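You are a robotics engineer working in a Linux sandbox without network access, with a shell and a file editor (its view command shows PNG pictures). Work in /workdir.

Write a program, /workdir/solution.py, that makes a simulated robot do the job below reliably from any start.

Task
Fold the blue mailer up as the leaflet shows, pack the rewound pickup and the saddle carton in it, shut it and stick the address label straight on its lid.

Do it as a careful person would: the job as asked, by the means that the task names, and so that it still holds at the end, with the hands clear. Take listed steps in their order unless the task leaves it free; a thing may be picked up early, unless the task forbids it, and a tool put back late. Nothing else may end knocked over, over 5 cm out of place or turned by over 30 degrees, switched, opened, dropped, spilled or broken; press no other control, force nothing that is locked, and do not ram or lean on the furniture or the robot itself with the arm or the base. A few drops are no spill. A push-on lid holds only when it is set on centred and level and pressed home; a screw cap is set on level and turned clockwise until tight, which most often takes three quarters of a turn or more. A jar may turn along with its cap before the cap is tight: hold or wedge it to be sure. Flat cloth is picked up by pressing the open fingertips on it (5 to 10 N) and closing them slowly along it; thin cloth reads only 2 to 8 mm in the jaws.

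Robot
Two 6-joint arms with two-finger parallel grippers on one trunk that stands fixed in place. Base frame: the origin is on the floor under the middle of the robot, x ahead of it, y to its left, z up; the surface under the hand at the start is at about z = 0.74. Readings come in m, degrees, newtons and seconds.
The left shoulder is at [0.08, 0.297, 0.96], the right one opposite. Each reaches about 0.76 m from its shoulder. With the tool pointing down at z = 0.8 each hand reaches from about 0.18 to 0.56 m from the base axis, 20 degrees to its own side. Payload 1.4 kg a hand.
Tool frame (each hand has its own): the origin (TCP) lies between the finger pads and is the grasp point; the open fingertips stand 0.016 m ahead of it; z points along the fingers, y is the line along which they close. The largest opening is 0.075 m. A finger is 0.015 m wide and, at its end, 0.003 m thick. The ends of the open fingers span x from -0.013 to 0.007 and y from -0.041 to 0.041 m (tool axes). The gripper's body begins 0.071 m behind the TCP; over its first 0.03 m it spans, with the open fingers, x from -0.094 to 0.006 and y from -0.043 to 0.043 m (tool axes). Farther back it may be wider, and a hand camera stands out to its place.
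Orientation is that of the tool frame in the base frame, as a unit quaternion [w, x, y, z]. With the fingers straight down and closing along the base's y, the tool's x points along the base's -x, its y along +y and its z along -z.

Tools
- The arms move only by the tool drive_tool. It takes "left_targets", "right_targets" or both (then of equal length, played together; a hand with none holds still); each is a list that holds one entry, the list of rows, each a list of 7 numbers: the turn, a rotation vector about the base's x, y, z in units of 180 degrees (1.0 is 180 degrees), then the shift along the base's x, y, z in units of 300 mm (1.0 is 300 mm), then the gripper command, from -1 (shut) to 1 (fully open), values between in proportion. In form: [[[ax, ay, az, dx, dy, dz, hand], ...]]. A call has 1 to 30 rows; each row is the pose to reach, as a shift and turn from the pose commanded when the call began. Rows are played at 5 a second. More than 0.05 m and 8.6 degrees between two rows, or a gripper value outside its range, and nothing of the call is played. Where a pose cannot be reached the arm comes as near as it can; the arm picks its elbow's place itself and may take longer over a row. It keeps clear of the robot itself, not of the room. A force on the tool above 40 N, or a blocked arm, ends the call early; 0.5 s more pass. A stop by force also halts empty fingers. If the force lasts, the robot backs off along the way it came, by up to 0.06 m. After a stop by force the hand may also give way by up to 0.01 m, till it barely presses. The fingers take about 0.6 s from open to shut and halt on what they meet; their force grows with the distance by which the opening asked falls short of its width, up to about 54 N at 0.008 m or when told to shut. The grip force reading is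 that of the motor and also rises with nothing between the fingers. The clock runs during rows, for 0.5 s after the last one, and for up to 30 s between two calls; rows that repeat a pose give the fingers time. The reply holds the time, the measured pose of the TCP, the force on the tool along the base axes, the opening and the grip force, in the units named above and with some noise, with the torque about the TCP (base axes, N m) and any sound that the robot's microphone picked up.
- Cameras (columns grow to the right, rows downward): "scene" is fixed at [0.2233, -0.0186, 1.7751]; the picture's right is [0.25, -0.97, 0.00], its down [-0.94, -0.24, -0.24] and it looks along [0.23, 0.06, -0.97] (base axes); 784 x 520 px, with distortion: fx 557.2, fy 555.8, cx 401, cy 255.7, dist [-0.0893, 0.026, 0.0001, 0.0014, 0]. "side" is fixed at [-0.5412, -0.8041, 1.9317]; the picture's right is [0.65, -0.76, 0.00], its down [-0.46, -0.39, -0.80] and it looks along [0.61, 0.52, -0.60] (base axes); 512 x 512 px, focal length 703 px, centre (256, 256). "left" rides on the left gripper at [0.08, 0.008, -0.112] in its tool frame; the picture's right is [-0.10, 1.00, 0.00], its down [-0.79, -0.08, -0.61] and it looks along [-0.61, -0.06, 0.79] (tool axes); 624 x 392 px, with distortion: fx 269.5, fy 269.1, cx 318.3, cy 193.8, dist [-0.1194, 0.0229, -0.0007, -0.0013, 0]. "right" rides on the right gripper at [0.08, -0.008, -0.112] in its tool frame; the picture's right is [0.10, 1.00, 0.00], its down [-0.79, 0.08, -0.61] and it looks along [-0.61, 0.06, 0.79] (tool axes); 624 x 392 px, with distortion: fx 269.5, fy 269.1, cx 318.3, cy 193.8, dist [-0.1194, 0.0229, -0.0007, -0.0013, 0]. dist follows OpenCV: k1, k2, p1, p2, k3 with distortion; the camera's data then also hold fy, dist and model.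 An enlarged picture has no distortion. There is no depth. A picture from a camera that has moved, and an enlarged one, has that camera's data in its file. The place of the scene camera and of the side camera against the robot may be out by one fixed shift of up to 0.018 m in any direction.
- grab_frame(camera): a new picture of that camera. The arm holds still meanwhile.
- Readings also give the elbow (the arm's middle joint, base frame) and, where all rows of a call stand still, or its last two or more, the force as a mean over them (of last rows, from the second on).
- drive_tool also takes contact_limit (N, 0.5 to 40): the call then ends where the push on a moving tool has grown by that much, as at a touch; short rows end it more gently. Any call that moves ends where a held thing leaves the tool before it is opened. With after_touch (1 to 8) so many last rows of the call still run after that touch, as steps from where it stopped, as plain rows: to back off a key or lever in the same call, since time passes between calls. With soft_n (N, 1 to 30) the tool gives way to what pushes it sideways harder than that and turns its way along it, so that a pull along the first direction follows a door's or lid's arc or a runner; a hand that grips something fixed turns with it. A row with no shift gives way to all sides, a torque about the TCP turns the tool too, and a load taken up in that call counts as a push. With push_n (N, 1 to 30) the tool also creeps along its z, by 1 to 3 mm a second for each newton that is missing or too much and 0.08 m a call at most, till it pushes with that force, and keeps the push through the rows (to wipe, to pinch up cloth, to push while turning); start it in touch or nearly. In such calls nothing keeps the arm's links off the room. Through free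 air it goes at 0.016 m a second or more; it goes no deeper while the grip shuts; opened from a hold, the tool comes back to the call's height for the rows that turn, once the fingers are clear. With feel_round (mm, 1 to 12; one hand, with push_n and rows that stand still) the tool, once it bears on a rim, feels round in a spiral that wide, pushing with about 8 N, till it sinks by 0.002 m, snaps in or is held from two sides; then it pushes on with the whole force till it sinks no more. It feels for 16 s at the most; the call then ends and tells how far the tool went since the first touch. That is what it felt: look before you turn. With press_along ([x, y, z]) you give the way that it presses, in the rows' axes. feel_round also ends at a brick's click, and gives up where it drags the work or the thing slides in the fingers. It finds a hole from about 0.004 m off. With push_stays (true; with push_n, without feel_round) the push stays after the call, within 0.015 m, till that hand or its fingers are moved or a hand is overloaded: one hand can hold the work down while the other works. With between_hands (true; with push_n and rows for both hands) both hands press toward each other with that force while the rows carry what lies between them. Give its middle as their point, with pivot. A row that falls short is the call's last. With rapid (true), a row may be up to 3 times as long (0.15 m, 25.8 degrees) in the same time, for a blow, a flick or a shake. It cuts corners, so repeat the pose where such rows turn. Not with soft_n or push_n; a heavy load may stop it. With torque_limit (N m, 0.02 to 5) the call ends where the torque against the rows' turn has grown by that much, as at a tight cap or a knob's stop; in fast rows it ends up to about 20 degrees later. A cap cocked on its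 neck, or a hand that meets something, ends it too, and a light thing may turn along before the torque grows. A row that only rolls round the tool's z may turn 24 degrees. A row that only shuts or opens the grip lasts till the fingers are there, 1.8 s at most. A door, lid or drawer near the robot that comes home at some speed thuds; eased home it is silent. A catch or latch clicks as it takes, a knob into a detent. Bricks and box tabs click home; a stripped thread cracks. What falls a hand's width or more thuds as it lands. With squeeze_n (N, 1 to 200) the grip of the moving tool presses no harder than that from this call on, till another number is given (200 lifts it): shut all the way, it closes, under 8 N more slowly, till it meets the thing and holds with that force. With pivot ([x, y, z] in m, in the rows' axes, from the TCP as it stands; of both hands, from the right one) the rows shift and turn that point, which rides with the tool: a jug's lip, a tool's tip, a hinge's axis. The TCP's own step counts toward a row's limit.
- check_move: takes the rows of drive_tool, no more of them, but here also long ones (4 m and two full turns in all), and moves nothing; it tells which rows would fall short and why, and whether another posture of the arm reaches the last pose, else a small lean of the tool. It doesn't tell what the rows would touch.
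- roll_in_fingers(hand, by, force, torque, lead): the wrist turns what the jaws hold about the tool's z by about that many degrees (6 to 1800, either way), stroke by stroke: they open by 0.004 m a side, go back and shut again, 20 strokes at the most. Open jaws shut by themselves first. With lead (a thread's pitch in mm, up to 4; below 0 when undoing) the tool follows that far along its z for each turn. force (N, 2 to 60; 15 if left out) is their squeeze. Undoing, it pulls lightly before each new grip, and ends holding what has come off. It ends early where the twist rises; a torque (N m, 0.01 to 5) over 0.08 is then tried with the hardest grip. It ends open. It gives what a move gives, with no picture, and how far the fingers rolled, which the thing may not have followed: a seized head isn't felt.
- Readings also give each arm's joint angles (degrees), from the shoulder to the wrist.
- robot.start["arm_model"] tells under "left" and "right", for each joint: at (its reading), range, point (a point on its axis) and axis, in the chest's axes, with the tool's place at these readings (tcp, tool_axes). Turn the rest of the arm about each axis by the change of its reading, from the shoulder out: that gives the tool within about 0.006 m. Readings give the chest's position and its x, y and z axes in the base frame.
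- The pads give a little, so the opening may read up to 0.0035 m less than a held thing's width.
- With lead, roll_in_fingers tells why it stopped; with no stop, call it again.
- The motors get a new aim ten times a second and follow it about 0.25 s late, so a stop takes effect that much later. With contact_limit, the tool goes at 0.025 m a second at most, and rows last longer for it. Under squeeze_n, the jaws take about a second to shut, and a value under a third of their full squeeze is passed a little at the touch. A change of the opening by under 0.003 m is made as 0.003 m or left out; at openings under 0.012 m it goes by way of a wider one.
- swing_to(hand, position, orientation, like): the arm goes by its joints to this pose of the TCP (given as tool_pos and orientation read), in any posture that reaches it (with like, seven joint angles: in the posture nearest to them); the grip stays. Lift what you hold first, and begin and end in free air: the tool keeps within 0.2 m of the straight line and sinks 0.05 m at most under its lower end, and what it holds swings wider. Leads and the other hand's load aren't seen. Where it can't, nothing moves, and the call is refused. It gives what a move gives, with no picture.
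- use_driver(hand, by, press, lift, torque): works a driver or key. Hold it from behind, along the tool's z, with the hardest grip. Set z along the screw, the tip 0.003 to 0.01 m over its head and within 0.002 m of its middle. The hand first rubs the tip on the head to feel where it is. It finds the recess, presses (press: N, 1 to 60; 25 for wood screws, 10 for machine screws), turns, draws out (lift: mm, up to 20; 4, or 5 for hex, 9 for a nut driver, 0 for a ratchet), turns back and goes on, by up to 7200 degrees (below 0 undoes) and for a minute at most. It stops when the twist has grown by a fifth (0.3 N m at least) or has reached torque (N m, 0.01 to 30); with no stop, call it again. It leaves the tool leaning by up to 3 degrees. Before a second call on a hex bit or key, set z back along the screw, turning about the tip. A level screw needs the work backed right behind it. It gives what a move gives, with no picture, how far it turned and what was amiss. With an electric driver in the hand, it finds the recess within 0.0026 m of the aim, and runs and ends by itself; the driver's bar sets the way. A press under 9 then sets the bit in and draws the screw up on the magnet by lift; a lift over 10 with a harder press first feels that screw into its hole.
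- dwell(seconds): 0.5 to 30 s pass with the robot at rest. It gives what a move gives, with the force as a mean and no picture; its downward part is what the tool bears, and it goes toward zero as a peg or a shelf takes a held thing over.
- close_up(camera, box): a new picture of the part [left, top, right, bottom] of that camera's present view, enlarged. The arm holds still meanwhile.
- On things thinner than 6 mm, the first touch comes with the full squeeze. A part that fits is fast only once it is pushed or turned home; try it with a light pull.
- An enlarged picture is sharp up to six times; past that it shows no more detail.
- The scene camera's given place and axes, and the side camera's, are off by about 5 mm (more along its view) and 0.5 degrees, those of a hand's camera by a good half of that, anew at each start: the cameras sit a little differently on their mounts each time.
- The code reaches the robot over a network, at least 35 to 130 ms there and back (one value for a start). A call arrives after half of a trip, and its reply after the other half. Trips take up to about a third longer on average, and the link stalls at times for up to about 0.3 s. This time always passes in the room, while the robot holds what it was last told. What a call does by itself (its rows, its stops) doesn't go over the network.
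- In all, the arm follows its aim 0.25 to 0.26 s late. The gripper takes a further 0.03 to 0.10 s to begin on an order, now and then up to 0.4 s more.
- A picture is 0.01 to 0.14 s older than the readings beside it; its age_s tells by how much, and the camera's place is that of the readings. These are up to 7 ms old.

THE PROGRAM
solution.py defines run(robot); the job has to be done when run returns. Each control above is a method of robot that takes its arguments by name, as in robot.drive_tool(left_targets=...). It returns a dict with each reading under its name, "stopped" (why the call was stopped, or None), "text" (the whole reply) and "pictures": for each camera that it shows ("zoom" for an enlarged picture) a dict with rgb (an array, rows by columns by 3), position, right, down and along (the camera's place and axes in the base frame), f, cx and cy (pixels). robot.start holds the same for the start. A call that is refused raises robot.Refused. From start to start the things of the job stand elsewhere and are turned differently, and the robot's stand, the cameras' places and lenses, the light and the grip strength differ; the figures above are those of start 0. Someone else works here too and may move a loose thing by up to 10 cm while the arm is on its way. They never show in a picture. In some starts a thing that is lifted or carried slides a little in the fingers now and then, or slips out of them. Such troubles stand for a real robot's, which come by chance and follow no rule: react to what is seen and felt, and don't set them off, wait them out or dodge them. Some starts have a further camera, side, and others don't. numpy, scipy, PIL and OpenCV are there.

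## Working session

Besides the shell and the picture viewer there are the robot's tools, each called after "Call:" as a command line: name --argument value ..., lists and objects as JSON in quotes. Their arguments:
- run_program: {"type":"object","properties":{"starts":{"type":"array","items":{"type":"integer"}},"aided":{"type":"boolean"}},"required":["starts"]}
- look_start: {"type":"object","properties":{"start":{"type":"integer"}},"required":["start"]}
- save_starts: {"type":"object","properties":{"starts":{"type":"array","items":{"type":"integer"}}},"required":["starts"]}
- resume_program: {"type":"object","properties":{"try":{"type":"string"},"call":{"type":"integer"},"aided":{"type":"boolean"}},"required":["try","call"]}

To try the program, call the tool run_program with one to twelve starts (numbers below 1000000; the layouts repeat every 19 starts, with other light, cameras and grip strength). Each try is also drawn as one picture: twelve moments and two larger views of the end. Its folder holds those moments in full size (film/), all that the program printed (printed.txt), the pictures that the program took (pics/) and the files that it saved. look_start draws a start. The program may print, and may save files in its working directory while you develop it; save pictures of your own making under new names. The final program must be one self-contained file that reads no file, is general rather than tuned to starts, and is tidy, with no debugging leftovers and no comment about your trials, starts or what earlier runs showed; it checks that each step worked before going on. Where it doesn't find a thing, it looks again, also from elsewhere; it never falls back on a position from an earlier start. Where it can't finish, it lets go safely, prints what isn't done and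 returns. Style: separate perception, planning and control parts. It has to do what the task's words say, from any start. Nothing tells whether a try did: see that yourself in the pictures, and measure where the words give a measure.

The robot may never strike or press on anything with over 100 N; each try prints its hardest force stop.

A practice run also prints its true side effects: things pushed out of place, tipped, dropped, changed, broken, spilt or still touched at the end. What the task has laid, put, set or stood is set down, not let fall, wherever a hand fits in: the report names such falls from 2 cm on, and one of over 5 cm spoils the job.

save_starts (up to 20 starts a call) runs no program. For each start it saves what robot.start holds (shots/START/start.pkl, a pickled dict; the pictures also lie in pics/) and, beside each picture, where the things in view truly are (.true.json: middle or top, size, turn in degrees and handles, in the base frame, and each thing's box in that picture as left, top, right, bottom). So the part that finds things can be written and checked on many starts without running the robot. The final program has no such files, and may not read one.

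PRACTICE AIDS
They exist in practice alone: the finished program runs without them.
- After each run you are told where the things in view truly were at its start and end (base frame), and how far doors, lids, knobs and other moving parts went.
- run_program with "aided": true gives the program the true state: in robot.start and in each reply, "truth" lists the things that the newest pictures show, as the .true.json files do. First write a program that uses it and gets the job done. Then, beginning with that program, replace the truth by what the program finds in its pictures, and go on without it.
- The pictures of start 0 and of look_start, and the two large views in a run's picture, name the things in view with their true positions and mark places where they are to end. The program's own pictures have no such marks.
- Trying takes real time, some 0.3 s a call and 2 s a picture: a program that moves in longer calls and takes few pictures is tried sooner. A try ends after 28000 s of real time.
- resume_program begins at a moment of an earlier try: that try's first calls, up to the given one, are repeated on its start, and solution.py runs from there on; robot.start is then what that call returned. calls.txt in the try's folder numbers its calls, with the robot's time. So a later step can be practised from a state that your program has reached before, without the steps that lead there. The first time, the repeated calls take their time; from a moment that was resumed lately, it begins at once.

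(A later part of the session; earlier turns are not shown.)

```bash
cd /workdir && cat src/30_arm.py src/50_planning.py
```

```text
# ======================================================================================
# Model of the arms
# ======================================================================================

FINGER_TIP = 16.0
FULL_OPENING = 75.0
SHOULDER_OUT, UPPER_ARM, FOREARM, WRIST, HAND_LENGTH, HAND_OFFSET = 20.0, 264.0, 252.24, 74.0, 166.3, 44.0
FOREARM_BEND = np.radians(13.76)
REAL_JOINTS = [0, 1, 3, 4, 5, 6]
JOINT_STIFFNESS = np.array([78e3, 78e3, 78e3, 11e3, 11e3, 11e3])
DOWN = np.diag([-1.0, 1.0, -1.0])
TIP_IN_TOOL = pose((0, 0, FINGER_TIP))
PLATFORM = Block(pose((0, 0, 868)), (330, 900, 50))


def spin(axis, angles):
    """Rotation matrices about the x, y or z axis (0, 1 or 2) for an array of angles in radians."""
    i, j = (axis + 1) % 3, (axis + 2) % 3
    matrix = np.zeros(np.shape(angles) + (3, 3))
    matrix[..., axis, axis] = 1
    matrix[..., i, i] = matrix[..., j, j] = np.cos(angles)
    matrix[..., j, i], matrix[..., i, j] = np.sin(angles), -np.sin(angles)
    return matrix


def finger_balls():
    """Spheres (x, y, z, radius) that fill both shut fingers, in the frame between the fingertips."""
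    balls = []
    for back, thick, heel in ((1.5, 3, -5.5), (6, 3.6, -9), (12, 4.2, -14), (19, 5, -20), (27, 6.5, -27),
                              (36, 11, -33), (47, 15, -42), (60, 20, -56), (74, 22, -82)):
        for x in np.linspace(heel, 7 - thick / 2, max(2, int((7 - heel) / max(thick, 7)) + 1)):
            balls += [(x, s * (0.045 * back + thick / 2), -back, thick / 2) for s in (-1, 1)]
    return balls


FINGER_BALLS = finger_balls()
HAND_BALLS = np.array(FINGER_BALLS
                      + [(x, y, -104, 15) for x in np.linspace(-81, -7, 4) for y in np.linspace(-30, 30, 4)]
                      + [(-44, 0, -z, 32) for z in (135, 160, 181)] + [(-84, 0, -130, 14)]
                      + [(x, 0, -139, 8) for x in (0, 20, 40, 60)] + [(87, 0, -138, 22)])
SPREAD = np.sign(HAND_BALLS[:, 1]) * (np.arange(len(HAND_BALLS)) < len(FINGER_BALLS)) / 2
LINKS = ((40, 5), (38, 7), (34, 3), (39, 2), (30, 2))
BALL_RADII = np.concatenate([HAND_BALLS[:, 3]] + [np.full(count, radius) for radius, count in LINKS]).astype(np.float32)
BALL_BACK = np.r_[-HAND_BALLS[:, 2], np.full(len(BALL_RADII) - len(HAND_BALLS), 200)].astype(np.float32)


class Arm:
    """Kinematics of one arm. Poses are those of the point between the fingertips."""

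    def __init__(self, name, model, chest):
        self.name = name
        self.mirror = -SIDE[name]
        points = 1000 * (np.array(model["point"]) + chest)
        self.root = np.array([points[0, 0], points[0, 1], points[1, 2]])
        self.limits = np.radians(np.array(model["range"])[REAL_JOINTS])
        self.zero_error = np.zeros(6)

    def skeleton(self, q):
        """Shoulder, elbow, wrist and hand joints, the wrist's axes and the fingertips' pose."""
        heading = spin(2, -self.mirror * q[..., 0])
        upper = q[..., 1]
        fore = upper + q[..., 2] - FOREARM_BEND
        pitch = upper + q[..., 2] + q[..., 3]
        shoulder = self.root + SHOULDER_OUT * heading[..., 0]
        elbow = shoulder + UPPER_ARM * (heading @ spin(1, upper))[..., 2]
        wrist = elbow + FOREARM * (heading @ spin(1, fore))[..., 2]
        wrist_axes = heading @ spin(1, pitch - np.pi)
        hand = wrist - WRIST * wrist_axes[..., 2]
        axes = wrist_axes @ spin(0, self.mirror * (q[..., 4] - np.pi / 2)) @ spin(2, self.mirror * q[..., 5]) @ DOWN
        tip = pose(hand + axes @ (HAND_OFFSET, 0, HAND_LENGTH + FINGER_TIP), axes)
        return shoulder, elbow, wrist, hand, wrist_axes, tip

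    def forward(self, q):
        return self.skeleton(q)[-1]

    def solve(self, tip):
        """Joint angles for poses of the fingertips, and how many degrees they stay within the limits."""
        axes = tip[..., :3, :3]
        hand = tip[..., :3, 3] - axes @ (HAND_OFFSET, 0, HAND_LENGTH + FINGER_TIP) - self.root
        heading = np.arctan2(hand[..., 1], hand[..., 0])
        local = spin(2, -heading) @ axes @ DOWN
        tilt = np.arctan2(local[..., 0, 2], local[..., 2, 2])
        yaw = np.arcsin(np.clip(-local[..., 1, 2], -1, 1))
        roll = np.arctan2(local[..., 1, 0], local[..., 1, 1])
        out = np.hypot(hand[..., 0], hand[..., 1]) - SHOULDER_OUT + WRIST * np.sin(tilt)
        up = hand[..., 2] + WRIST * np.cos(tilt)
        stretch = (out ** 2 + up ** 2 - UPPER_ARM ** 2 - FOREARM ** 2) / (2 * UPPER_ARM * FOREARM)
        bend = np.arccos(np.clip(stretch, -1, 1))
        upper = np.arctan2(out, up) - np.arctan2(FOREARM * np.sin(bend), UPPER_ARM + FOREARM * np.cos(bend))
        elbow = bend + FOREARM_BEND
        q = np.stack([-self.mirror * heading, upper, elbow, tilt + np.pi - upper - elbow,
                      self.mirror * yaw + np.pi / 2, self.mirror * roll], -1)
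        slack = np.degrees(np.minimum(q - self.limits[:, 0], self.limits[:, 1] - q).min(-1))
        slack = np.minimum(slack, np.degrees(np.minimum(bend, np.pi / 2 - np.abs(yaw))) - 12)
        return q, np.where(stretch < 1, slack, -90)

    def sag(self, q):
        """How far each joint gives under the arm's weight beyond what its motor reads."""
        shoulder, elbow, wrist, hand, axes, tip = self.skeleton(q)
        gripper = tip[..., :3, 3] + tip[..., :3, :3] @ (-42, 0, -116)
        loads = [((shoulder + elbow) / 2, 1.4), ((elbow + wrist) / 2, 1.0), ((wrist + hand) / 2, 0.45),
                 (hand, 0.4), (gripper, 0.7)]

        def moment(joint, axis, carried):
            return sum((np.cross(at - joint, -0.00981 * mass * Z) * axis).sum(-1) for at, mass in carried)

        give = np.zeros(q.shape)
        give[..., 1] = 0.07 * moment(shoulder, axes[..., 1], loads)
        give[..., 3] = 0.6 * moment(wrist, axes[..., 1], loads[2:])
        give[..., 4] = 0.35 * moment(hand, self.mirror * axes[..., 0], loads[4:])
        return np.radians(give)

    def true_joints(self, motor):
        return motor + self.zero_error + self.sag(motor)

    def motor_joints(self, q):
        return q - self.zero_error - self.sag(q)

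    def lead(self, q, force):
        """How far the motors must aim beyond these angles for the fingertips to press with a force."""
        moves = self.forward(q + 1e-4 * np.eye(6))[:, :3, 3] - self.forward(q)[:3, 3]
        return moves @ force / 1e-4 / JOINT_STIFFNESS

    def balls(self, q, opening):
        """Centres of the spheres (BALL_RADII) that fill the fingers, the hand and the arm."""
        shoulder, elbow, wrist, hand, axes, tip = self.skeleton(q)
        local = HAND_BALLS[:, :3] + np.multiply.outer(opening, SPREAD)[..., None] * Y
        centres = [tip[..., None, :3, 3] + local @ np.swapaxes(tip[..., :3, :3], -1, -2)]
        ahead = axes[..., 0]
        hump = elbow + 58 * np.cross(unit(wrist - elbow), axes[..., 1])
        ends = ((shoulder, elbow), (hump, wrist), (wrist, hand), (hand + 40 * ahead, hand + 68 * ahead),
                (wrist + 30 * ahead, wrist + 60 * ahead))
        for (a, b), (_, count) in zip(ends, LINKS):
            share = np.linspace(0, 1, count)[:, None]
            centres.append(a[..., None, :] * (1 - share) + b[..., None, :] * share)
        return np.concatenate(centres, -2).astype(np.float32)
# ======================================================================================
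# Planning: clearances, the hand's attitude along a stroke, routes through free air
# ======================================================================================

CLEAR = np.minimum(2 + 0.08 * BALL_BACK, 11)
CLEAR_IN_TOUCH = np.where(BALL_BACK < 10, -99, np.minimum(0.07 * BALL_BACK - 2, 6))
CLEAR_OF_ROBOT = 14.0
AMPLE = 25.0


class Stop:
    """A station of a stroke: the poses that may serve, and what the hand does and meets there."""

    def __init__(self, poses, mailer, opening=0.0, force=(0, 0, 0), touch=(), ignore=(), cost=0.0, speed=50.0):
        self.poses = np.reshape(poses, (-1, 4, 4))
        self.cost = cost + np.zeros(len(self.poses))
        self.mailer, self.touch, self.ignore = mailer, touch, ignore
        self.opening, self.force, self.speed = opening, np.array(force, float), speed
        self.pose = self.poses[0]

    def at(self, frame):
        """The same stop with the mailer lying elsewhere."""
        shift, moved = frame @ inverse(self.mailer.frame), copy.copy(self)
        moved.poses, moved.pose, moved.force = shift @ self.poses, shift @ self.pose, shift[:3, :3] @ self.force
        moved.mailer = self.mailer.moved(frame)
        return moved


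class Room:
    """What the arms have to keep clear of, besides the mailer and each other."""

    def __init__(self, blocks=(), near_edge=0.0, left_edge=np.inf):
        self.blocks, self.near_edge, self.left_edge = dict(blocks), near_edge, left_edge

    def without(self, names):
        return Room({name: block for name, block in self.blocks.items() if name not in names}, self.near_edge, self.left_edge)

    def slack(self, balls, mailer, touch=(), ignore=(), others=None):
        """For each posture, how much more room its spheres have than they need (AMPLE at most)."""
        points = balls.reshape(-1, 3)
        radii, clear, in_touch = (np.tile(a, len(balls)) for a in (BALL_RADII, CLEAR, CLEAR_IN_TOUCH))
        lowest = points[:, 2] - radii - clear
        slack = np.minimum(points[:, 2] - radii - TABLE - (in_touch if "table" in touch else clear), AMPLE)

        def limit(top, distances, needed):
            low = np.flatnonzero(lowest < top + AMPLE)
            slack[low] = np.minimum(slack[low], distances(points[low], radii[low]) - radii[low] - needed[low])

        limit(PLATFORM.top, lambda at, _: PLATFORM.distances(at), np.maximum(clear, CLEAR_OF_ROBOT))
        for name, block in self.blocks.items():
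            if name not in ignore:
                limit(block.top, lambda at, _: block.distances(at), in_touch if name in touch else clear)
        for touched, needed in ((True, in_touch), (False, clear)):
            names = [name for name in PANELS if (name in touch) == touched and name not in ignore]
            limit(mailer.top(), lambda at, r: mailer.distances(at, names, r + AMPLE + 11), needed)
        slack = slack.reshape(len(balls), -1).min(1)
        if others is not None:
            free = np.flatnonzero(slack > -4)
            slack[free] = np.minimum(slack[free], gaps(balls[free], others) - CLEAR_OF_ROBOT)
        return slack


def gaps(balls, others):
    """The least distance between each posture's spheres and those of the other arm's postures."""
    coarse = (BALL_BACK > 30) | (np.arange(len(BALL_BACK)) % 6 == 0)
    mine, radii = balls[:, coarse] - others[0, 0], BALL_RADII[coarse]
    least = np.full(len(balls), np.inf)
    for other in others[:, coarse] - others[0, 0]:
        low, high = (other - radii[:, None]).min(0), (other + radii[:, None]).max(0)
        near = (np.maximum(low - mine, mine - high).max(-1) < radii + CLEAR_OF_ROBOT + AMPLE)
        points = mine[near]
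        squares = (points ** 2).sum(1) + (other ** 2).sum(1)[:, None] - 2 * other @ points.T
        distances = np.full(near.shape, np.inf, np.float32)
        distances[near] = (np.sqrt(np.maximum(squares, 0)) - radii[:, None]).min(0, initial=np.inf)
        least = np.minimum(least, (distances - radii).min(1))
    return least


def rate(arm, room, stop, chosen, others):
    """The cost of some of a stop's poses: its own, and more near joint limits and obstacles."""
    q, joint_slack = arm.solve(stop.poses[chosen])
    cost = stop.cost[chosen] + np.where(joint_slack < 4, np.inf, np.maximum(16 - joint_slack, 0) ** 2 / 60)
    open_ = np.flatnonzero(np.isfinite(cost))
    if len(open_):
        slack = room.slack(arm.balls(q[open_], stop.opening), stop.mailer, stop.touch, stop.ignore, others)
        cost[open_] += np.where(slack < -3, np.inf, np.maximum(10 - slack, 0) ** 2 / 60 + np.maximum(-slack, 0) * 2)
    return cost


def plan_stroke(arm, room, stops, others=None):
    """Choose a pose at each stop so that the hand keeps clear and turns little; gives the cost."""
    trail, total, before = [], None, None
    for stop in stops:
        axes = stop.poses[:, :3, :3].reshape(-1, 9).astype(np.float32)
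        if before is None:
            best, came = np.zeros(len(axes)), np.zeros(len(axes), int)
        else:
            squares = np.maximum(3 - axes @ before.T, 0) * 3283
            through = np.where(squares < 33 ** 2, squares / 500 + np.sqrt(squares) / 40, np.inf) + total
            best, came = through.min(1), through.argmin(1)
        chosen = np.flatnonzero(np.isfinite(best + stop.cost))
        cost = best[chosen] + rate(arm, room, stop, chosen, others)
        keep = np.argsort(cost)[:min(np.isfinite(cost).sum(), 700)]
        if not len(keep):
            return np.inf
        chosen, total = chosen[keep], cost[keep].astype(np.float32)
        trail.append((chosen, came[chosen]))
        before = axes[chosen]
    place = 0
    for stop, (chosen, came) in zip(stops[::-1], trail[::-1]):
        stop.pose, place = stop.poses[chosen[place]], came[place]
    return float(total[0]) / len(stops)


def plan_route(arm, room, mailer, start, goal, others):
    """A way through free air between two (pose, opening) pairs, as stops; slow where it is narrow."""
    def state(tip, opening):
        return np.r_[arm.solve(tip)[0], opening]

    def slack(states):
        return room.slack(arm.balls(states[:, :6], states[:, 6]), mailer, others=others)

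    def places(states):
        return arm.forward(states[:, :6])[:, :3, 3]

    def leg(a, b):
        states = a + (b - a) * np.linspace(0, 1, int(np.linalg.norm((b - a) * weights) / 7) + 2)[:, None]
        from_ends = np.linalg.norm(places(states)[:, None] - places(ends), axis=-1)
        needed = np.minimum((np.minimum(end_slack, 6) - 1.5 + 0.15 * from_ends).min(1), 6)
        room_left = slack(states)
        return (states, room_left) if (room_left >= needed).all() else None

    weights = np.array([380, 380, 330, 240, 190, 110, 0.6])
    ends = np.array([state(*start), state(*goal)])
    end_slack = slack(ends)
    random = np.random.default_rng(0)
    nodes = list(ends)
    for (tip, opening), away in itertools.product((start, goal), (20, 50, 100, 170)):
        for way in (-tip[:3, 2], Z, unit(Z - tip[:3, 2]), unit(Z + arm.mirror * Y), unit(Z - X)):
            nodes.append(state(pose(tip[:3, 3] + away * way, tip[:3, :3]), opening))
    spots = random.uniform((250, 60, 880), (480, 400, 1060), (60, 3)) * (1, arm.mirror, 1)
    nodes += [state(natural_pose(arm, spot, *random.normal(0, (20, 20, 50))), goal[1]) for spot in spots]
    nodes = np.array(nodes)
    usable = (arm.solve(arm.forward(nodes[:, :6]))[1] > 3) & (slack(nodes) > 1)
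    nodes = nodes[usable | (np.arange(len(nodes)) < 2)]
    lengths = np.linalg.norm((nodes[:, None] - nodes) * weights, axis=-1) + 25
    legs = {}
    for _ in range(400):
        before = dijkstra(lengths, indices=1, return_predecessors=True)[1]
        if before[0] < 0:
            break
        way = [0]
        for _ in nodes:
            way += [before[way[-1]]] * int(way[-1] != 1)
        for pair in zip(way, way[1:]):
            if pair not in legs:
                legs[pair] = leg(*nodes[list(pair)])
            if legs[pair] is None:
                lengths[pair] = lengths[pair[::-1]] = 0
                break
        else:
            stops = []
            for states, room_left in (legs[pair] for pair in zip(way, way[1:])):
                speeds = np.clip(50 + 9 * np.array([room_left[max(i - 5, 0):i + 6].min() for i in range(len(states))]), 45, 260)
                speeds[-2:] = np.minimum(speeds[-2:], 60)
                stops += [Stop(tip, mailer, opening, speed=speed)
                          for tip, opening, speed in zip(arm.forward(states[:, :6]), states[:, 6], speeds)][1:]
            return stops
    raise Trouble(f"no free way for the {arm.name} arm")


def natural_pose(arm, position, pitch=0.0, sideways=0.0, roll=0.0):
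    """Fingers down in the arm's own plane, then pitched outward, swung sideways and rolled."""
    heading = np.degrees(np.arctan2(*(np.asarray(position)[:2] - arm.root[:2])[::-1]))
    return pose(position, turn(Z, heading) @ turn(Y, -pitch) @ turn(X, sideways) @ turn(Z, roll) @ DOWN)
```

```bash
cd /workdir && cat src/55_strokes.py src/57_places.py
```

```text
# ======================================================================================
# Planning: the strokes that fold the card
# ======================================================================================

def all_attitudes():
    """The hand's axes for every lean up to 72 degrees and every roll."""
    leans = [np.eye(3)] + [turn((cos(way), sin(way), 0), 12 * ring) for ring in range(1, 7)
                           for way in np.arange(0, 360, 360 / (8, 12, 18, 24, 36, 36)[ring - 1])]
    return np.array([lean @ turn(Z, roll) @ DOWN for lean in leans for roll in np.arange(0, 360, 22.5)])


ATTITUDES = all_attitudes()
LEANS = np.degrees(np.arccos(-ATTITUDES[:, 2, 2]))
LIFT_OPENING = 44.0
TIP_BALLS = HAND_BALLS[HAND_BALLS[:, 2] > -50]


def tip_poses(mailer, point, *normals):
    """Poses of the shut fingers whose tip rests, at a point, on planes with these normals."""
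    axes = mailer.frame[:3, :3] @ ATTITUDES
    return pose(point + sum((np.abs(normal @ axes) @ (6.5, 3, 0))[:, None] * normal for normal in normals), axes)


def grip_axes(panel, slope, slant, sign):
    """Axes, in the flat blank's frame, of a hand that meets a panel's free edge.

    The fingers close across a plane that rises from the crease at the slope, and slant within that plane."""
    back = turn(Z, slant) @ PANELS[panel].outward
    return turn(PANELS[panel].axis, slope) @ np.c_[np.cross(back, sign * Z), sign * Z, -back]


def grip_pose(mailer, panel, tip, slant, sign):
    """The fingers on both faces of a panel, their tips at a point of the flat blank."""
    return mailer.panel_frames()[panel] @ pose((*tip, CARD / 2), grip_axes(panel, 0, slant, sign))


def push_stop(mailer, panel, point, force=0.0, gap=0.0, drag=0.0, finger=0, opening=0.0, touch=(), **more):
    """One finger (1 or -1), or both shut (0), on a panel's outer face, the tip over a point of the flat blank.

    Where the finger leans past the panel's edge, its flank bears on that edge instead."""
    frame, outline, axes = mailer.panel_frames()[panel], PANELS[panel], mailer.frame[:3, :3] @ ATTITUDES
    centres, radii = np.split(TIP_BALLS[finger * TIP_BALLS[:, 1] >= 0], [3], 1)
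    balls = centres @ np.swapaxes(frame[:3, :3].T @ axes, 1, 2)
    beside = np.maximum(((balls[..., :2] + point) @ outline.normals.T - outline.limits).max(-1), 0)
    reach = np.sqrt(np.maximum(radii.T ** 2 - beside ** 2, 0))
    depth = np.where((reach > 0) | (radii.T < 1.6), balls[..., 2] + reach, -np.inf).max(1)
    places = apply(frame, np.c_[np.tile(point, (len(depth), 1)), -gap - depth]) - finger * opening / 2 * axes[:, :, 1]
    push = frame[:3, :3] @ (force * (Z - drag * outline.outward))
    stop = Stop(pose(places, axes), mailer, opening, push, (panel, *touch), **more)
    stop.cost += LEANS ** 2 / 4000 + np.maximum(depth - 6, 0) ** 2 / 60
    return stop


def bent(mailer, shares, slope):
    """The mailer with a chain of creases bent further, each by its share, until the last panel has a slope."""
    more = max(slope - sum(mailer.angles[name] for name in shares), 0)
    return mailer.folded({name: mailer.angles[name] + share * more for name, share in shares.items()})


def pad_stop(mailer, panel, shares, point, lean, slant, sign, below=0.0, beyond=0.0, press=0.0, lift=0.0,
             opening=LIFT_OPENING, speed=30):
    """The end of the outer finger's pad at a point of a panel's underside, or below it or farther in."""
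    frame = mailer.panel_frames()[panel]
    along = -frame[:3, :3] @ PANELS[panel].outward
    axes = mailer.frame[:3, :3] @ grip_axes(panel, 90 - lean, slant, sign)
    at = apply(frame, (*point, 0)) + beyond * along - below * Z
    at[2] = max(at[2], TABLE + 3 * sin(lean) + 6 * abs(sin(slant)))
    return Stop(pose(at + sign * axes[:, 1] * opening / 2, axes), mailer, opening, press * along + lift * frame[:3, 2],
                ("table", *shares), speed=speed)


def pry_stroke(mailer, panel, edge, shares, slope, slant, sign):
    """Press a finger's pad against a cut edge that lies on the table and draw it up by friction."""
    def stop(state, **more):
        return pad_stop(state, panel, shares, edge, 3.5, slant, sign, **more)

    stops = [stop(mailer, below=-22, beyond=-6, speed=50), stop(mailer, below=9, beyond=-6, lift=-3.5),
             stop(mailer, below=9, beyond=3, press=6, lift=-3.5)]
    stops += [stop(bent(mailer, shares, part * slope), beyond=3, press=6, lift=1.5, speed=40) for part in (0.25, 0.5, 0.75, 1)]
    raised = stops[-1].mailer
    stops.append(stop(raised, beyond=-10, speed=60))
    stops[-1].mailer = mailer.sprung_back({name: raised.angles[name] for name in shares})
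    return [stops]


def scoop_stroke(mailer, panel, edge, tip, shares, slope, slant, sign):
    """Bring a finger under the edge of a panel that stands a little off the table, slide in and grip it."""
    def stop(state, lean, slanted, point=edge, **more):
        return pad_stop(state, panel, shares, point, lean, slanted * slant, sign, **more)

    stops = [stop(mailer, 12, 0.3, below=-20, beyond=-9, speed=50), stop(mailer, 12, 0.3, below=9, beyond=-9, lift=-1.5),
             stop(mailer, 12, 0.3, below=9, beyond=2, press=4.5, lift=-1.5)]
    for part in (0.4, 0.55, 0.7, 0.85, 1):
        stops.append(stop(bent(mailer, shares, part * slope), 12 + (78 - slope) * (part - 0.25) / 0.75, part,
                          below=4, beyond=4 * part + 2, press=5 - 3 * part, lift=1))
    state = stops[-1].mailer
    stops.append(stop(state, 90 - slope, 1, tip, opening=16))
    stops[-1].ignore = (panel,)
    return stops + [Stop(grip_pose(state, panel, tip, slant, sign), state, 0, touch=("table", *shares), ignore=(panel,), speed=25)]


def hold_down(mailer, wall, angle, opening):
    """The force with which a hand that turns a wall has to keep the base on the table."""
    return -Z * (0 if opening else 0.7 + mailer.torque(wall, angle) / 80)


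def ear_grip(mailer, wall, side, tip, slant, sign):
    """Makes the stops of a hand that holds a wall's ear; the ear may be bent to any angle that leaves it room."""
    s, w, ear = SIDE[side], 1 if wall == "back" else -1, f"{side} {wall} ear"

    def stop(angle, opening=0.0, back=0.0, bends=np.arange(0, 61, 7.5), speed=45):
        bends = np.array([bend for bend in bends if 43.5 * sin(bend - 4) * -cos(angle) < 3.5 * sin(angle)] or [0])
        poses = [grip_pose(mailer.folded({wall: angle, ear: bend}), ear, (s * tip[0], w * tip[1]), s * w * slant, sign)
                 @ pose(-back * Z) for bend in bends]
        return Stop(poses, mailer.folded({wall: angle}), opening, hold_down(mailer, wall, angle, opening),
                    ("table", wall, f"{side} wing"), (ear,), bends ** 2 / 2500, speed)
    return stop


def turn_and_leave(stop, mailer, wall, ear, first, top):
    """Turn a gripped wall to an angle; then back to where it will rest, and let go."""
    rested = mailer.sprung_back({wall: top}, held=True)
    rest, bend = rested.angles[wall], mailer.angles[ear]
    there = [stop(angle) for angle in np.linspace(first, top, 2 + int((top - first) / 13))[1:]]
    back = [stop(angle, speed=60) for angle in np.linspace(top, rest, 5)[1:]]
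    for part, share in zip(back, (0.75, 0.5, 0.25, 0)):
        part.force = share * there[-1].force - (1 - share) * 0.7 * Z
    leave = [stop(rest, 26, away, np.maximum(bend + np.array([-15, -7, 0, 7]), 0), 60) for away in (0, 22, 45)]
    leave[-1].mailer = rested
    return there, back, leave


def raise_stroke(mailer, wall, side, top, tip, slope, slant, sign):
    """Scoop up an ear and turn its wall up by it: the stops to take hold, to turn, and to leave."""
    s, w, ear = SIDE[side], 1 if wall == "back" else -1, f"{side} {wall} ear"
    take = scoop_stroke(mailer, ear, (s * 127.5, w * 76), (s * tip[0], w * tip[1]), {ear: 1}, slope, s * w * slant, sign)
    mailer = mailer.sprung_back({ear: slope})
    return take, *turn_and_leave(ear_grip(mailer, wall, side, tip, slant, sign), mailer, wall, ear, mailer.angles[wall], top)


def regrip_stroke(mailer, wall, side, top, tip, ahead, slant, sign):
    """Grip the ear of a half-raised wall, the hand some degrees ahead of the wall, and turn the wall on."""
    ear, stop = f"{side} {wall} ear", ear_grip(mailer, wall, side, tip, slant, sign)
    first, bends = mailer.angles[wall] + ahead, np.maximum(mailer.angles[ear] + np.array([-15, -7, 0, 7]), 0)
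    take = [stop(first, opening, away, bends) for opening, away in ((40, 45), (40, 22), (40, 0), (0, 0))]
    for part in take[:-1]:
        part.mailer = mailer
        part.poses[:, :3, 3] += stop(mailer.angles[wall], bends=bends[:1]).pose[:3, 3] - take[-1].pose[:3, 3]
    return take, *turn_and_leave(stop, mailer, wall, ear, first, top)


def edge_hold_stroke(mailer, panel, crease, angle, tip, depth, slant, sign):
    """Grip a raised panel, which brings a crease to an angle, just to have a hold on the mailer."""
    def stop(opening, away, state):
        axes = grip_pose(held, panel, tip, slant, sign)[:3, :3]
        return Stop(pose(grip_pose(state, panel, tip, slant, sign)[:3, 3], axes) @ pose(-away * Z), state, opening,
                    -Z * (0 if opening else 0.7), ("table", *(name for name in PANELS if PANELS[name].parent == panel)), (panel,))

    held = mailer.folded({crease: angle})
    opened = [stop(44, part * depth, mailer) for part in (0, 0.5, 1)]
    return opened[::-1] + [stop(0, 0, held)], [], [], opened


def front_stroke(mailer, along, sign):
    """Draw the front wall up by friction with one finger's pad, then push it right over: to there, and back."""
    def lift(angle, **more):
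        return pad_stop(mailer.folded({"front": angle}), "front", {"front": 1}, (along, -109.6), 3.5, 0, sign, **more)

    def push(angle, load=1.0, gap=0.0):
        state = mailer.folded({"front": angle})
        return push_stop(state, "front", (along, -96), load * mailer.torque("front", angle) / 45, gap, finger=-sign,
                         opening=np.interp(angle, (60, 100), (LIFT_OPENING, 14)), touch=EARS["front"], speed=45)

    now = mailer.angles["front"]
    there = [lift(now, below=-22, beyond=-7, speed=50), lift(now, below=9, beyond=-7, lift=-3.5 * (now < 9)),
             lift(now, below=9, beyond=3, press=6, lift=-3.5 * (now < 9))]
    below = min(9, WALL * sin(now))
    there += [lift(angle, below=below, beyond=3, press=6 - angle / 14, lift=1.5 + angle / 40, speed=40) for angle in range(12, 61, 12) if angle > now + 4]
    there += [push(angle) for angle in (76, 92, 108, 124, 137, 145) if angle > now]
    rest = mailer.sprung_back({"front": FULL_FOLD}, held=True).angles["front"]
    back = [push(130, 0.6), push(112, 0.3), push(95, 0), push(rest, 0, 8)]
    return there, back + [Stop(pose(30 * Z) @ back[-1].poses, back[-1].mailer, back[-1].opening)]


def pry_ways(hand, panel, edge, shares, slope):
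    return [Way(hand, abs(slant) / 10, pry_stroke, panel, edge, shares, slope, slant, sign) for slant in (0, 20, -20) for sign in (1, -1)]


def raise_ways():
    return [Way(hand, (100 - top) / 10, raise_stroke, "back", hand, top, (109, 88), 45, slant, SIDE[hand], kind="back")
            for hand in HANDS for top in (100, 88) for slant in (31, 34)]


def front_ways():
    return [Way(hand, 0, front_stroke, SIDE[hand] * 36, sign) for hand in HANDS for sign in (1, -1)]


def overfold_ways(mailer):
    return [Way(hand, ahead / 25 + mailer.angles[f"{hand} back ear"] / 20, regrip_stroke, "back", hand, 143, (111, 85), ahead, slant, -SIDE[hand])
            for hand in HANDS for ahead in (12, 22, 32) for slant in (55, 59)]


def ear_hold_stroke(mailer, wall, side, slant, sign):
    """Scoop up the ear of a flat wall just to have a hold on the mailer."""
    take = raise_stroke(mailer, wall, side, 0, (105, 80), 45, slant, sign)[0]
    held = take[-1]
    leave = [Stop(held.pose @ pose(-away * Z), held.mailer, 18, touch=held.touch, ignore=held.ignore) for away in (0, 20, 45)]
    leave[-1].mailer = mailer.sprung_back({f"{side} {wall} ear": 45})
    return take, [], [], leave


def holding_ways(mailer):
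    """Ways to take hold of the mailer in order to slide it."""
    ways = []
    for hand, (wall, angle) in itertools.product(HANDS, ((wall, mailer.angles[wall]) for wall in EARS)):
        s = SIDE[hand]
        if angle < 12:
            ways += [Way(hand, 3 + abs(slant) / 30, ear_hold_stroke, wall, hand, slant, s, kind=wall) for slant in (0, 20, -15)]
        elif wall == "front" and angle > 55:
            ways += [Way(hand, 0.3, edge_hold_stroke, wall, wall, 86, (s * 30, -93), 42, s * slant, sign) for slant in (0, 25) for sign in (1, -1)]
        elif wall == "back":
            ways += [Way(hand, 1, edge_hold_stroke, "lid", wall, max(angle, 72), (s * 60, 172), 85, -s * slant, s) for slant in (50, 62)]
    return ways


def carry(stop, goal):
    """Stops that slide the mailer to another place while the hand holds it as at this stop."""
    start = stop.mailer.frame
    count = int(np.ceil(np.linalg.norm((goal - start)[:2, 3]) / 50 + np.linalg.norm(turn_between(start, goal)) / 14 - 0.01))
    return [stop.at(blend(start, goal, (i + 1) / count)) for i in range(count)]


def lying_flat(mailer):
    return [name for name in PANELS if mailer.panel_frames()[name][2, 2] > 0.995]


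def pin_stops(mailer, spots, force, opening=0.0):
    """Stops above and on the card for a hand that holds it down; spots are (x, y, cost)."""
    level = np.abs(ATTITUDES[:, 2, 1]) < 0.02 if opening else LEANS < 50
    cost = np.concatenate([LEANS[level] ** 2 / 1200 + extra for _, _, extra in spots])
    poses = np.concatenate([tip_poses(mailer, mailer.point(x, y, CARD), Z)[level] for x, y, _ in spots])
    return Stop(poses, mailer, opening, -force * Z, ("table", *lying_flat(mailer)), cost=cost, speed=30)


def plan_pin(arm, room, stop, states, others):
    """Choose a pinning pose that is clear of the other arm and of the mailer in all its states."""
    order = np.argsort(stop.cost)
    best = np.inf
    for first in range(0, len(order), 400):
        chosen = order[first:first + 400]
        if stop.cost[chosen[0]] > best:
            break
        cost = rate(arm, room, stop, chosen, others)
        for state in states:
            chosen, cost = chosen[np.isfinite(cost)], cost[np.isfinite(cost)]
            later = Stop(stop.poses, state, stop.opening, touch=stop.touch, cost=stop.cost)
            cost = np.maximum(cost, rate(arm, room, later, chosen, None))
        if cost.min(initial=np.inf) < best:
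            best, stop.pose = cost.min(), stop.poses[chosen[cost.argmin()]]
    return best


# ======================================================================================
# Planning: which way to do a step, and where the mailer has to lie for it
# ======================================================================================

class Way:
    """One way to do a step: the hand, what speaks against it, and how its strokes follow from the mailer."""

    def __init__(self, hand, cost, maker, *details, kind=None):
        self.hand, self.cost, self.maker, self.details, self.kind = hand, cost, maker, details, kind

    def strokes(self, mailer):
        return self.maker(mailer, *self.details)


def best_way(arms, room, mailer, ways, others=None):
    """The cheapest way that works: (cost, way, its strokes with their poses chosen)."""
    best = (np.inf, None, None)
    for way in sorted(ways, key=lambda way: way.cost):
        if way.cost < best[0]:
            strokes = way.strokes(mailer)
            cost = way.cost + plan_stroke(arms[way.hand], room, sum(strokes, []), others)
            best = (cost, way, strokes) if cost < best[0] else best
    return best


HAND_OUTLINE = np.array([(x, y, -104) for x in (-81, -7) for y in (-30, 30)] + [(87, 0, -138), (-44, 0, -140), (-44, 0, -181)])
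CARD_MARKS = [(name, point) for name, point, _, _ in outline_marks(14)]


def card_points(mailer):
    """Points along the edges of all panels, in the mailer's own frame."""
    frames = mailer.moved(np.eye(4)).panel_frames()
    return np.array([apply(frames[name], point) for name, point in CARD_MARKS])


def clear_places(room, mailer):
    """Poses on the table to which the mailer can slide without touching anything, its own first."""
    places = np.array([flat_pose(x, y, yaw, TABLE) for x in range(260, 441, 20) for y in range(-180, 181, 20)
                       for yaw in range(-130, -49, 10)])
    needed = np.array([(x, y, 0, 1) for x in (-135, 135) for y in (-100, 100)]).T
    corners = places @ needed
    places = places[(corners[:, 0].min(1) > room.near_edge - 25) & (corners[:, 1].max(1) < room.left_edge - 10)]
    points = card_points(mailer)
    blocks = [*room.blocks.values(), PLATFORM]

    def gap(frames):
        moved = (points @ np.swapaxes(frames[:, :3, :3], 1, 2) + frames[:, None, :3, 3]).reshape(-1, 3).astype(np.float32)
        return np.array([block.distances(moved).reshape(len(frames), -1).min(1) for block in blocks]).T

    now = gap(mailer.frame[None])
    for share in (1, 0.75, 0.5, 0.25):
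        if len(places):
            least = 14 if share == 1 else np.minimum(now, 10) - 1
            places = places[(gap(np.array([blend(mailer.frame, place, share) for place in places])) > least).all(1)]
    return np.concatenate([mailer.frame[None], places])


def joint_costs(arm, stops, places):
    """For each place of the mailer, a first guess at a stroke's cost from the joints' limits and the platform."""
    costs, shifts = np.zeros(len(places)), places @ inverse(stops[0].mailer.frame)
    for stop in stops[:1] + stops[:0:-3]:
        left = np.flatnonzero(np.isfinite(costs))
        poses = shifts[left, None] @ stop.poses[np.argsort(stop.cost)[:60]]
        outline = (poses[..., None, :3, 3] + HAND_OUTLINE @ np.swapaxes(poses[..., :3, :3], -1, -2)).reshape(-1, 3)
        clear = PLATFORM.distances(outline).reshape(*poses.shape[:2], len(HAND_OUTLINE)).min(-1) > 26
        slack = np.where(clear, arm.solve(poses)[1], 0).max(1)
        costs[left] = np.maximum(costs[left], np.where(slack < 5, np.inf, np.maximum(20 - slack, 0) ** 2 / 100))
    return costs


def find_place(arms, room, mailer, needs):
    """Where to slide the mailer so that each need is met by one of its (way, stops): (cost, pose, ways)."""
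    places = clear_places(room, mailer)
    apart = np.linalg.norm(places[:, None, :2, 3] - places[:, :2, 3], axis=-1) + 150 * np.linalg.norm(places[:, None, :2, 0] - places[:, :2, 0], axis=-1)
    travel = apart[0] / 200 + 0.5 * (apart[0] > 0)
    guesses = [np.array([way.cost + joint_costs(arms[way.hand], stops, places) for way, stops in need]) for need in needs]
    best, found = (np.inf, None, None), 0
    for _ in range(150):
        totals = travel + sum(guess.min(0) for guess in guesses)
        k = totals.argmin()
        if totals[k] >= best[0] or found > 5:
            break
        cost, ways = travel[k], []
        for need, guess in zip(needs, guesses):
            i = guess[:, k].argmin()
            way, stops = need[i]
            ways.append(way)
            cost += way.cost + plan_stroke(arms[way.hand], room, [stop.at(places[k]) for stop in stops])
            if not np.isfinite(cost):
                guess[i] += 0.1 + 0.5 * (apart[k] < 45)
                guess[:, apart[k] < 45] += 0.05
                guess[i, k] = np.inf
                break
        else:
            best, found, travel[k] = min(best, (cost, places[k], ways), key=lambda x: x[0]), found + 1, np.inf
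    return best


def carried(way, goal):
    """A way of gripping the card, with the mailer slid to another place once it is held and its lid is up."""
    def strokes(mailer):
        take, there, *rest = way.strokes(mailer)
        early = [stop for stop in there if stop.mailer.angles["back"] < 55]
        later = carry((take + early)[-1], goal) + [stop.at(goal) for stop in there[len(early):]]
        return take, early + later, *([stop.at(goal) for stop in part] for part in rest)
    return Way(way.hand, way.cost, strokes, kind=way.kind)


def place_for(arms, room, mailer, steps, outline):
    """Where the mailer lies best for the first of some steps, and for as many of the next as may be."""
    needs, state = [], mailer
    for step in steps:
        needs.append([(way, sum(way.strokes(state), [])) for way in step(state)])
        state = needs[-1][0][1][-1].mailer
    found = [find_place(arms, room, outline, needs[:count]) for count in range(1, len(needs) + 1)]
    return min(enumerate(found), key=lambda entry: entry[1][0] - 4.5 * entry[0])[1][:2]
```

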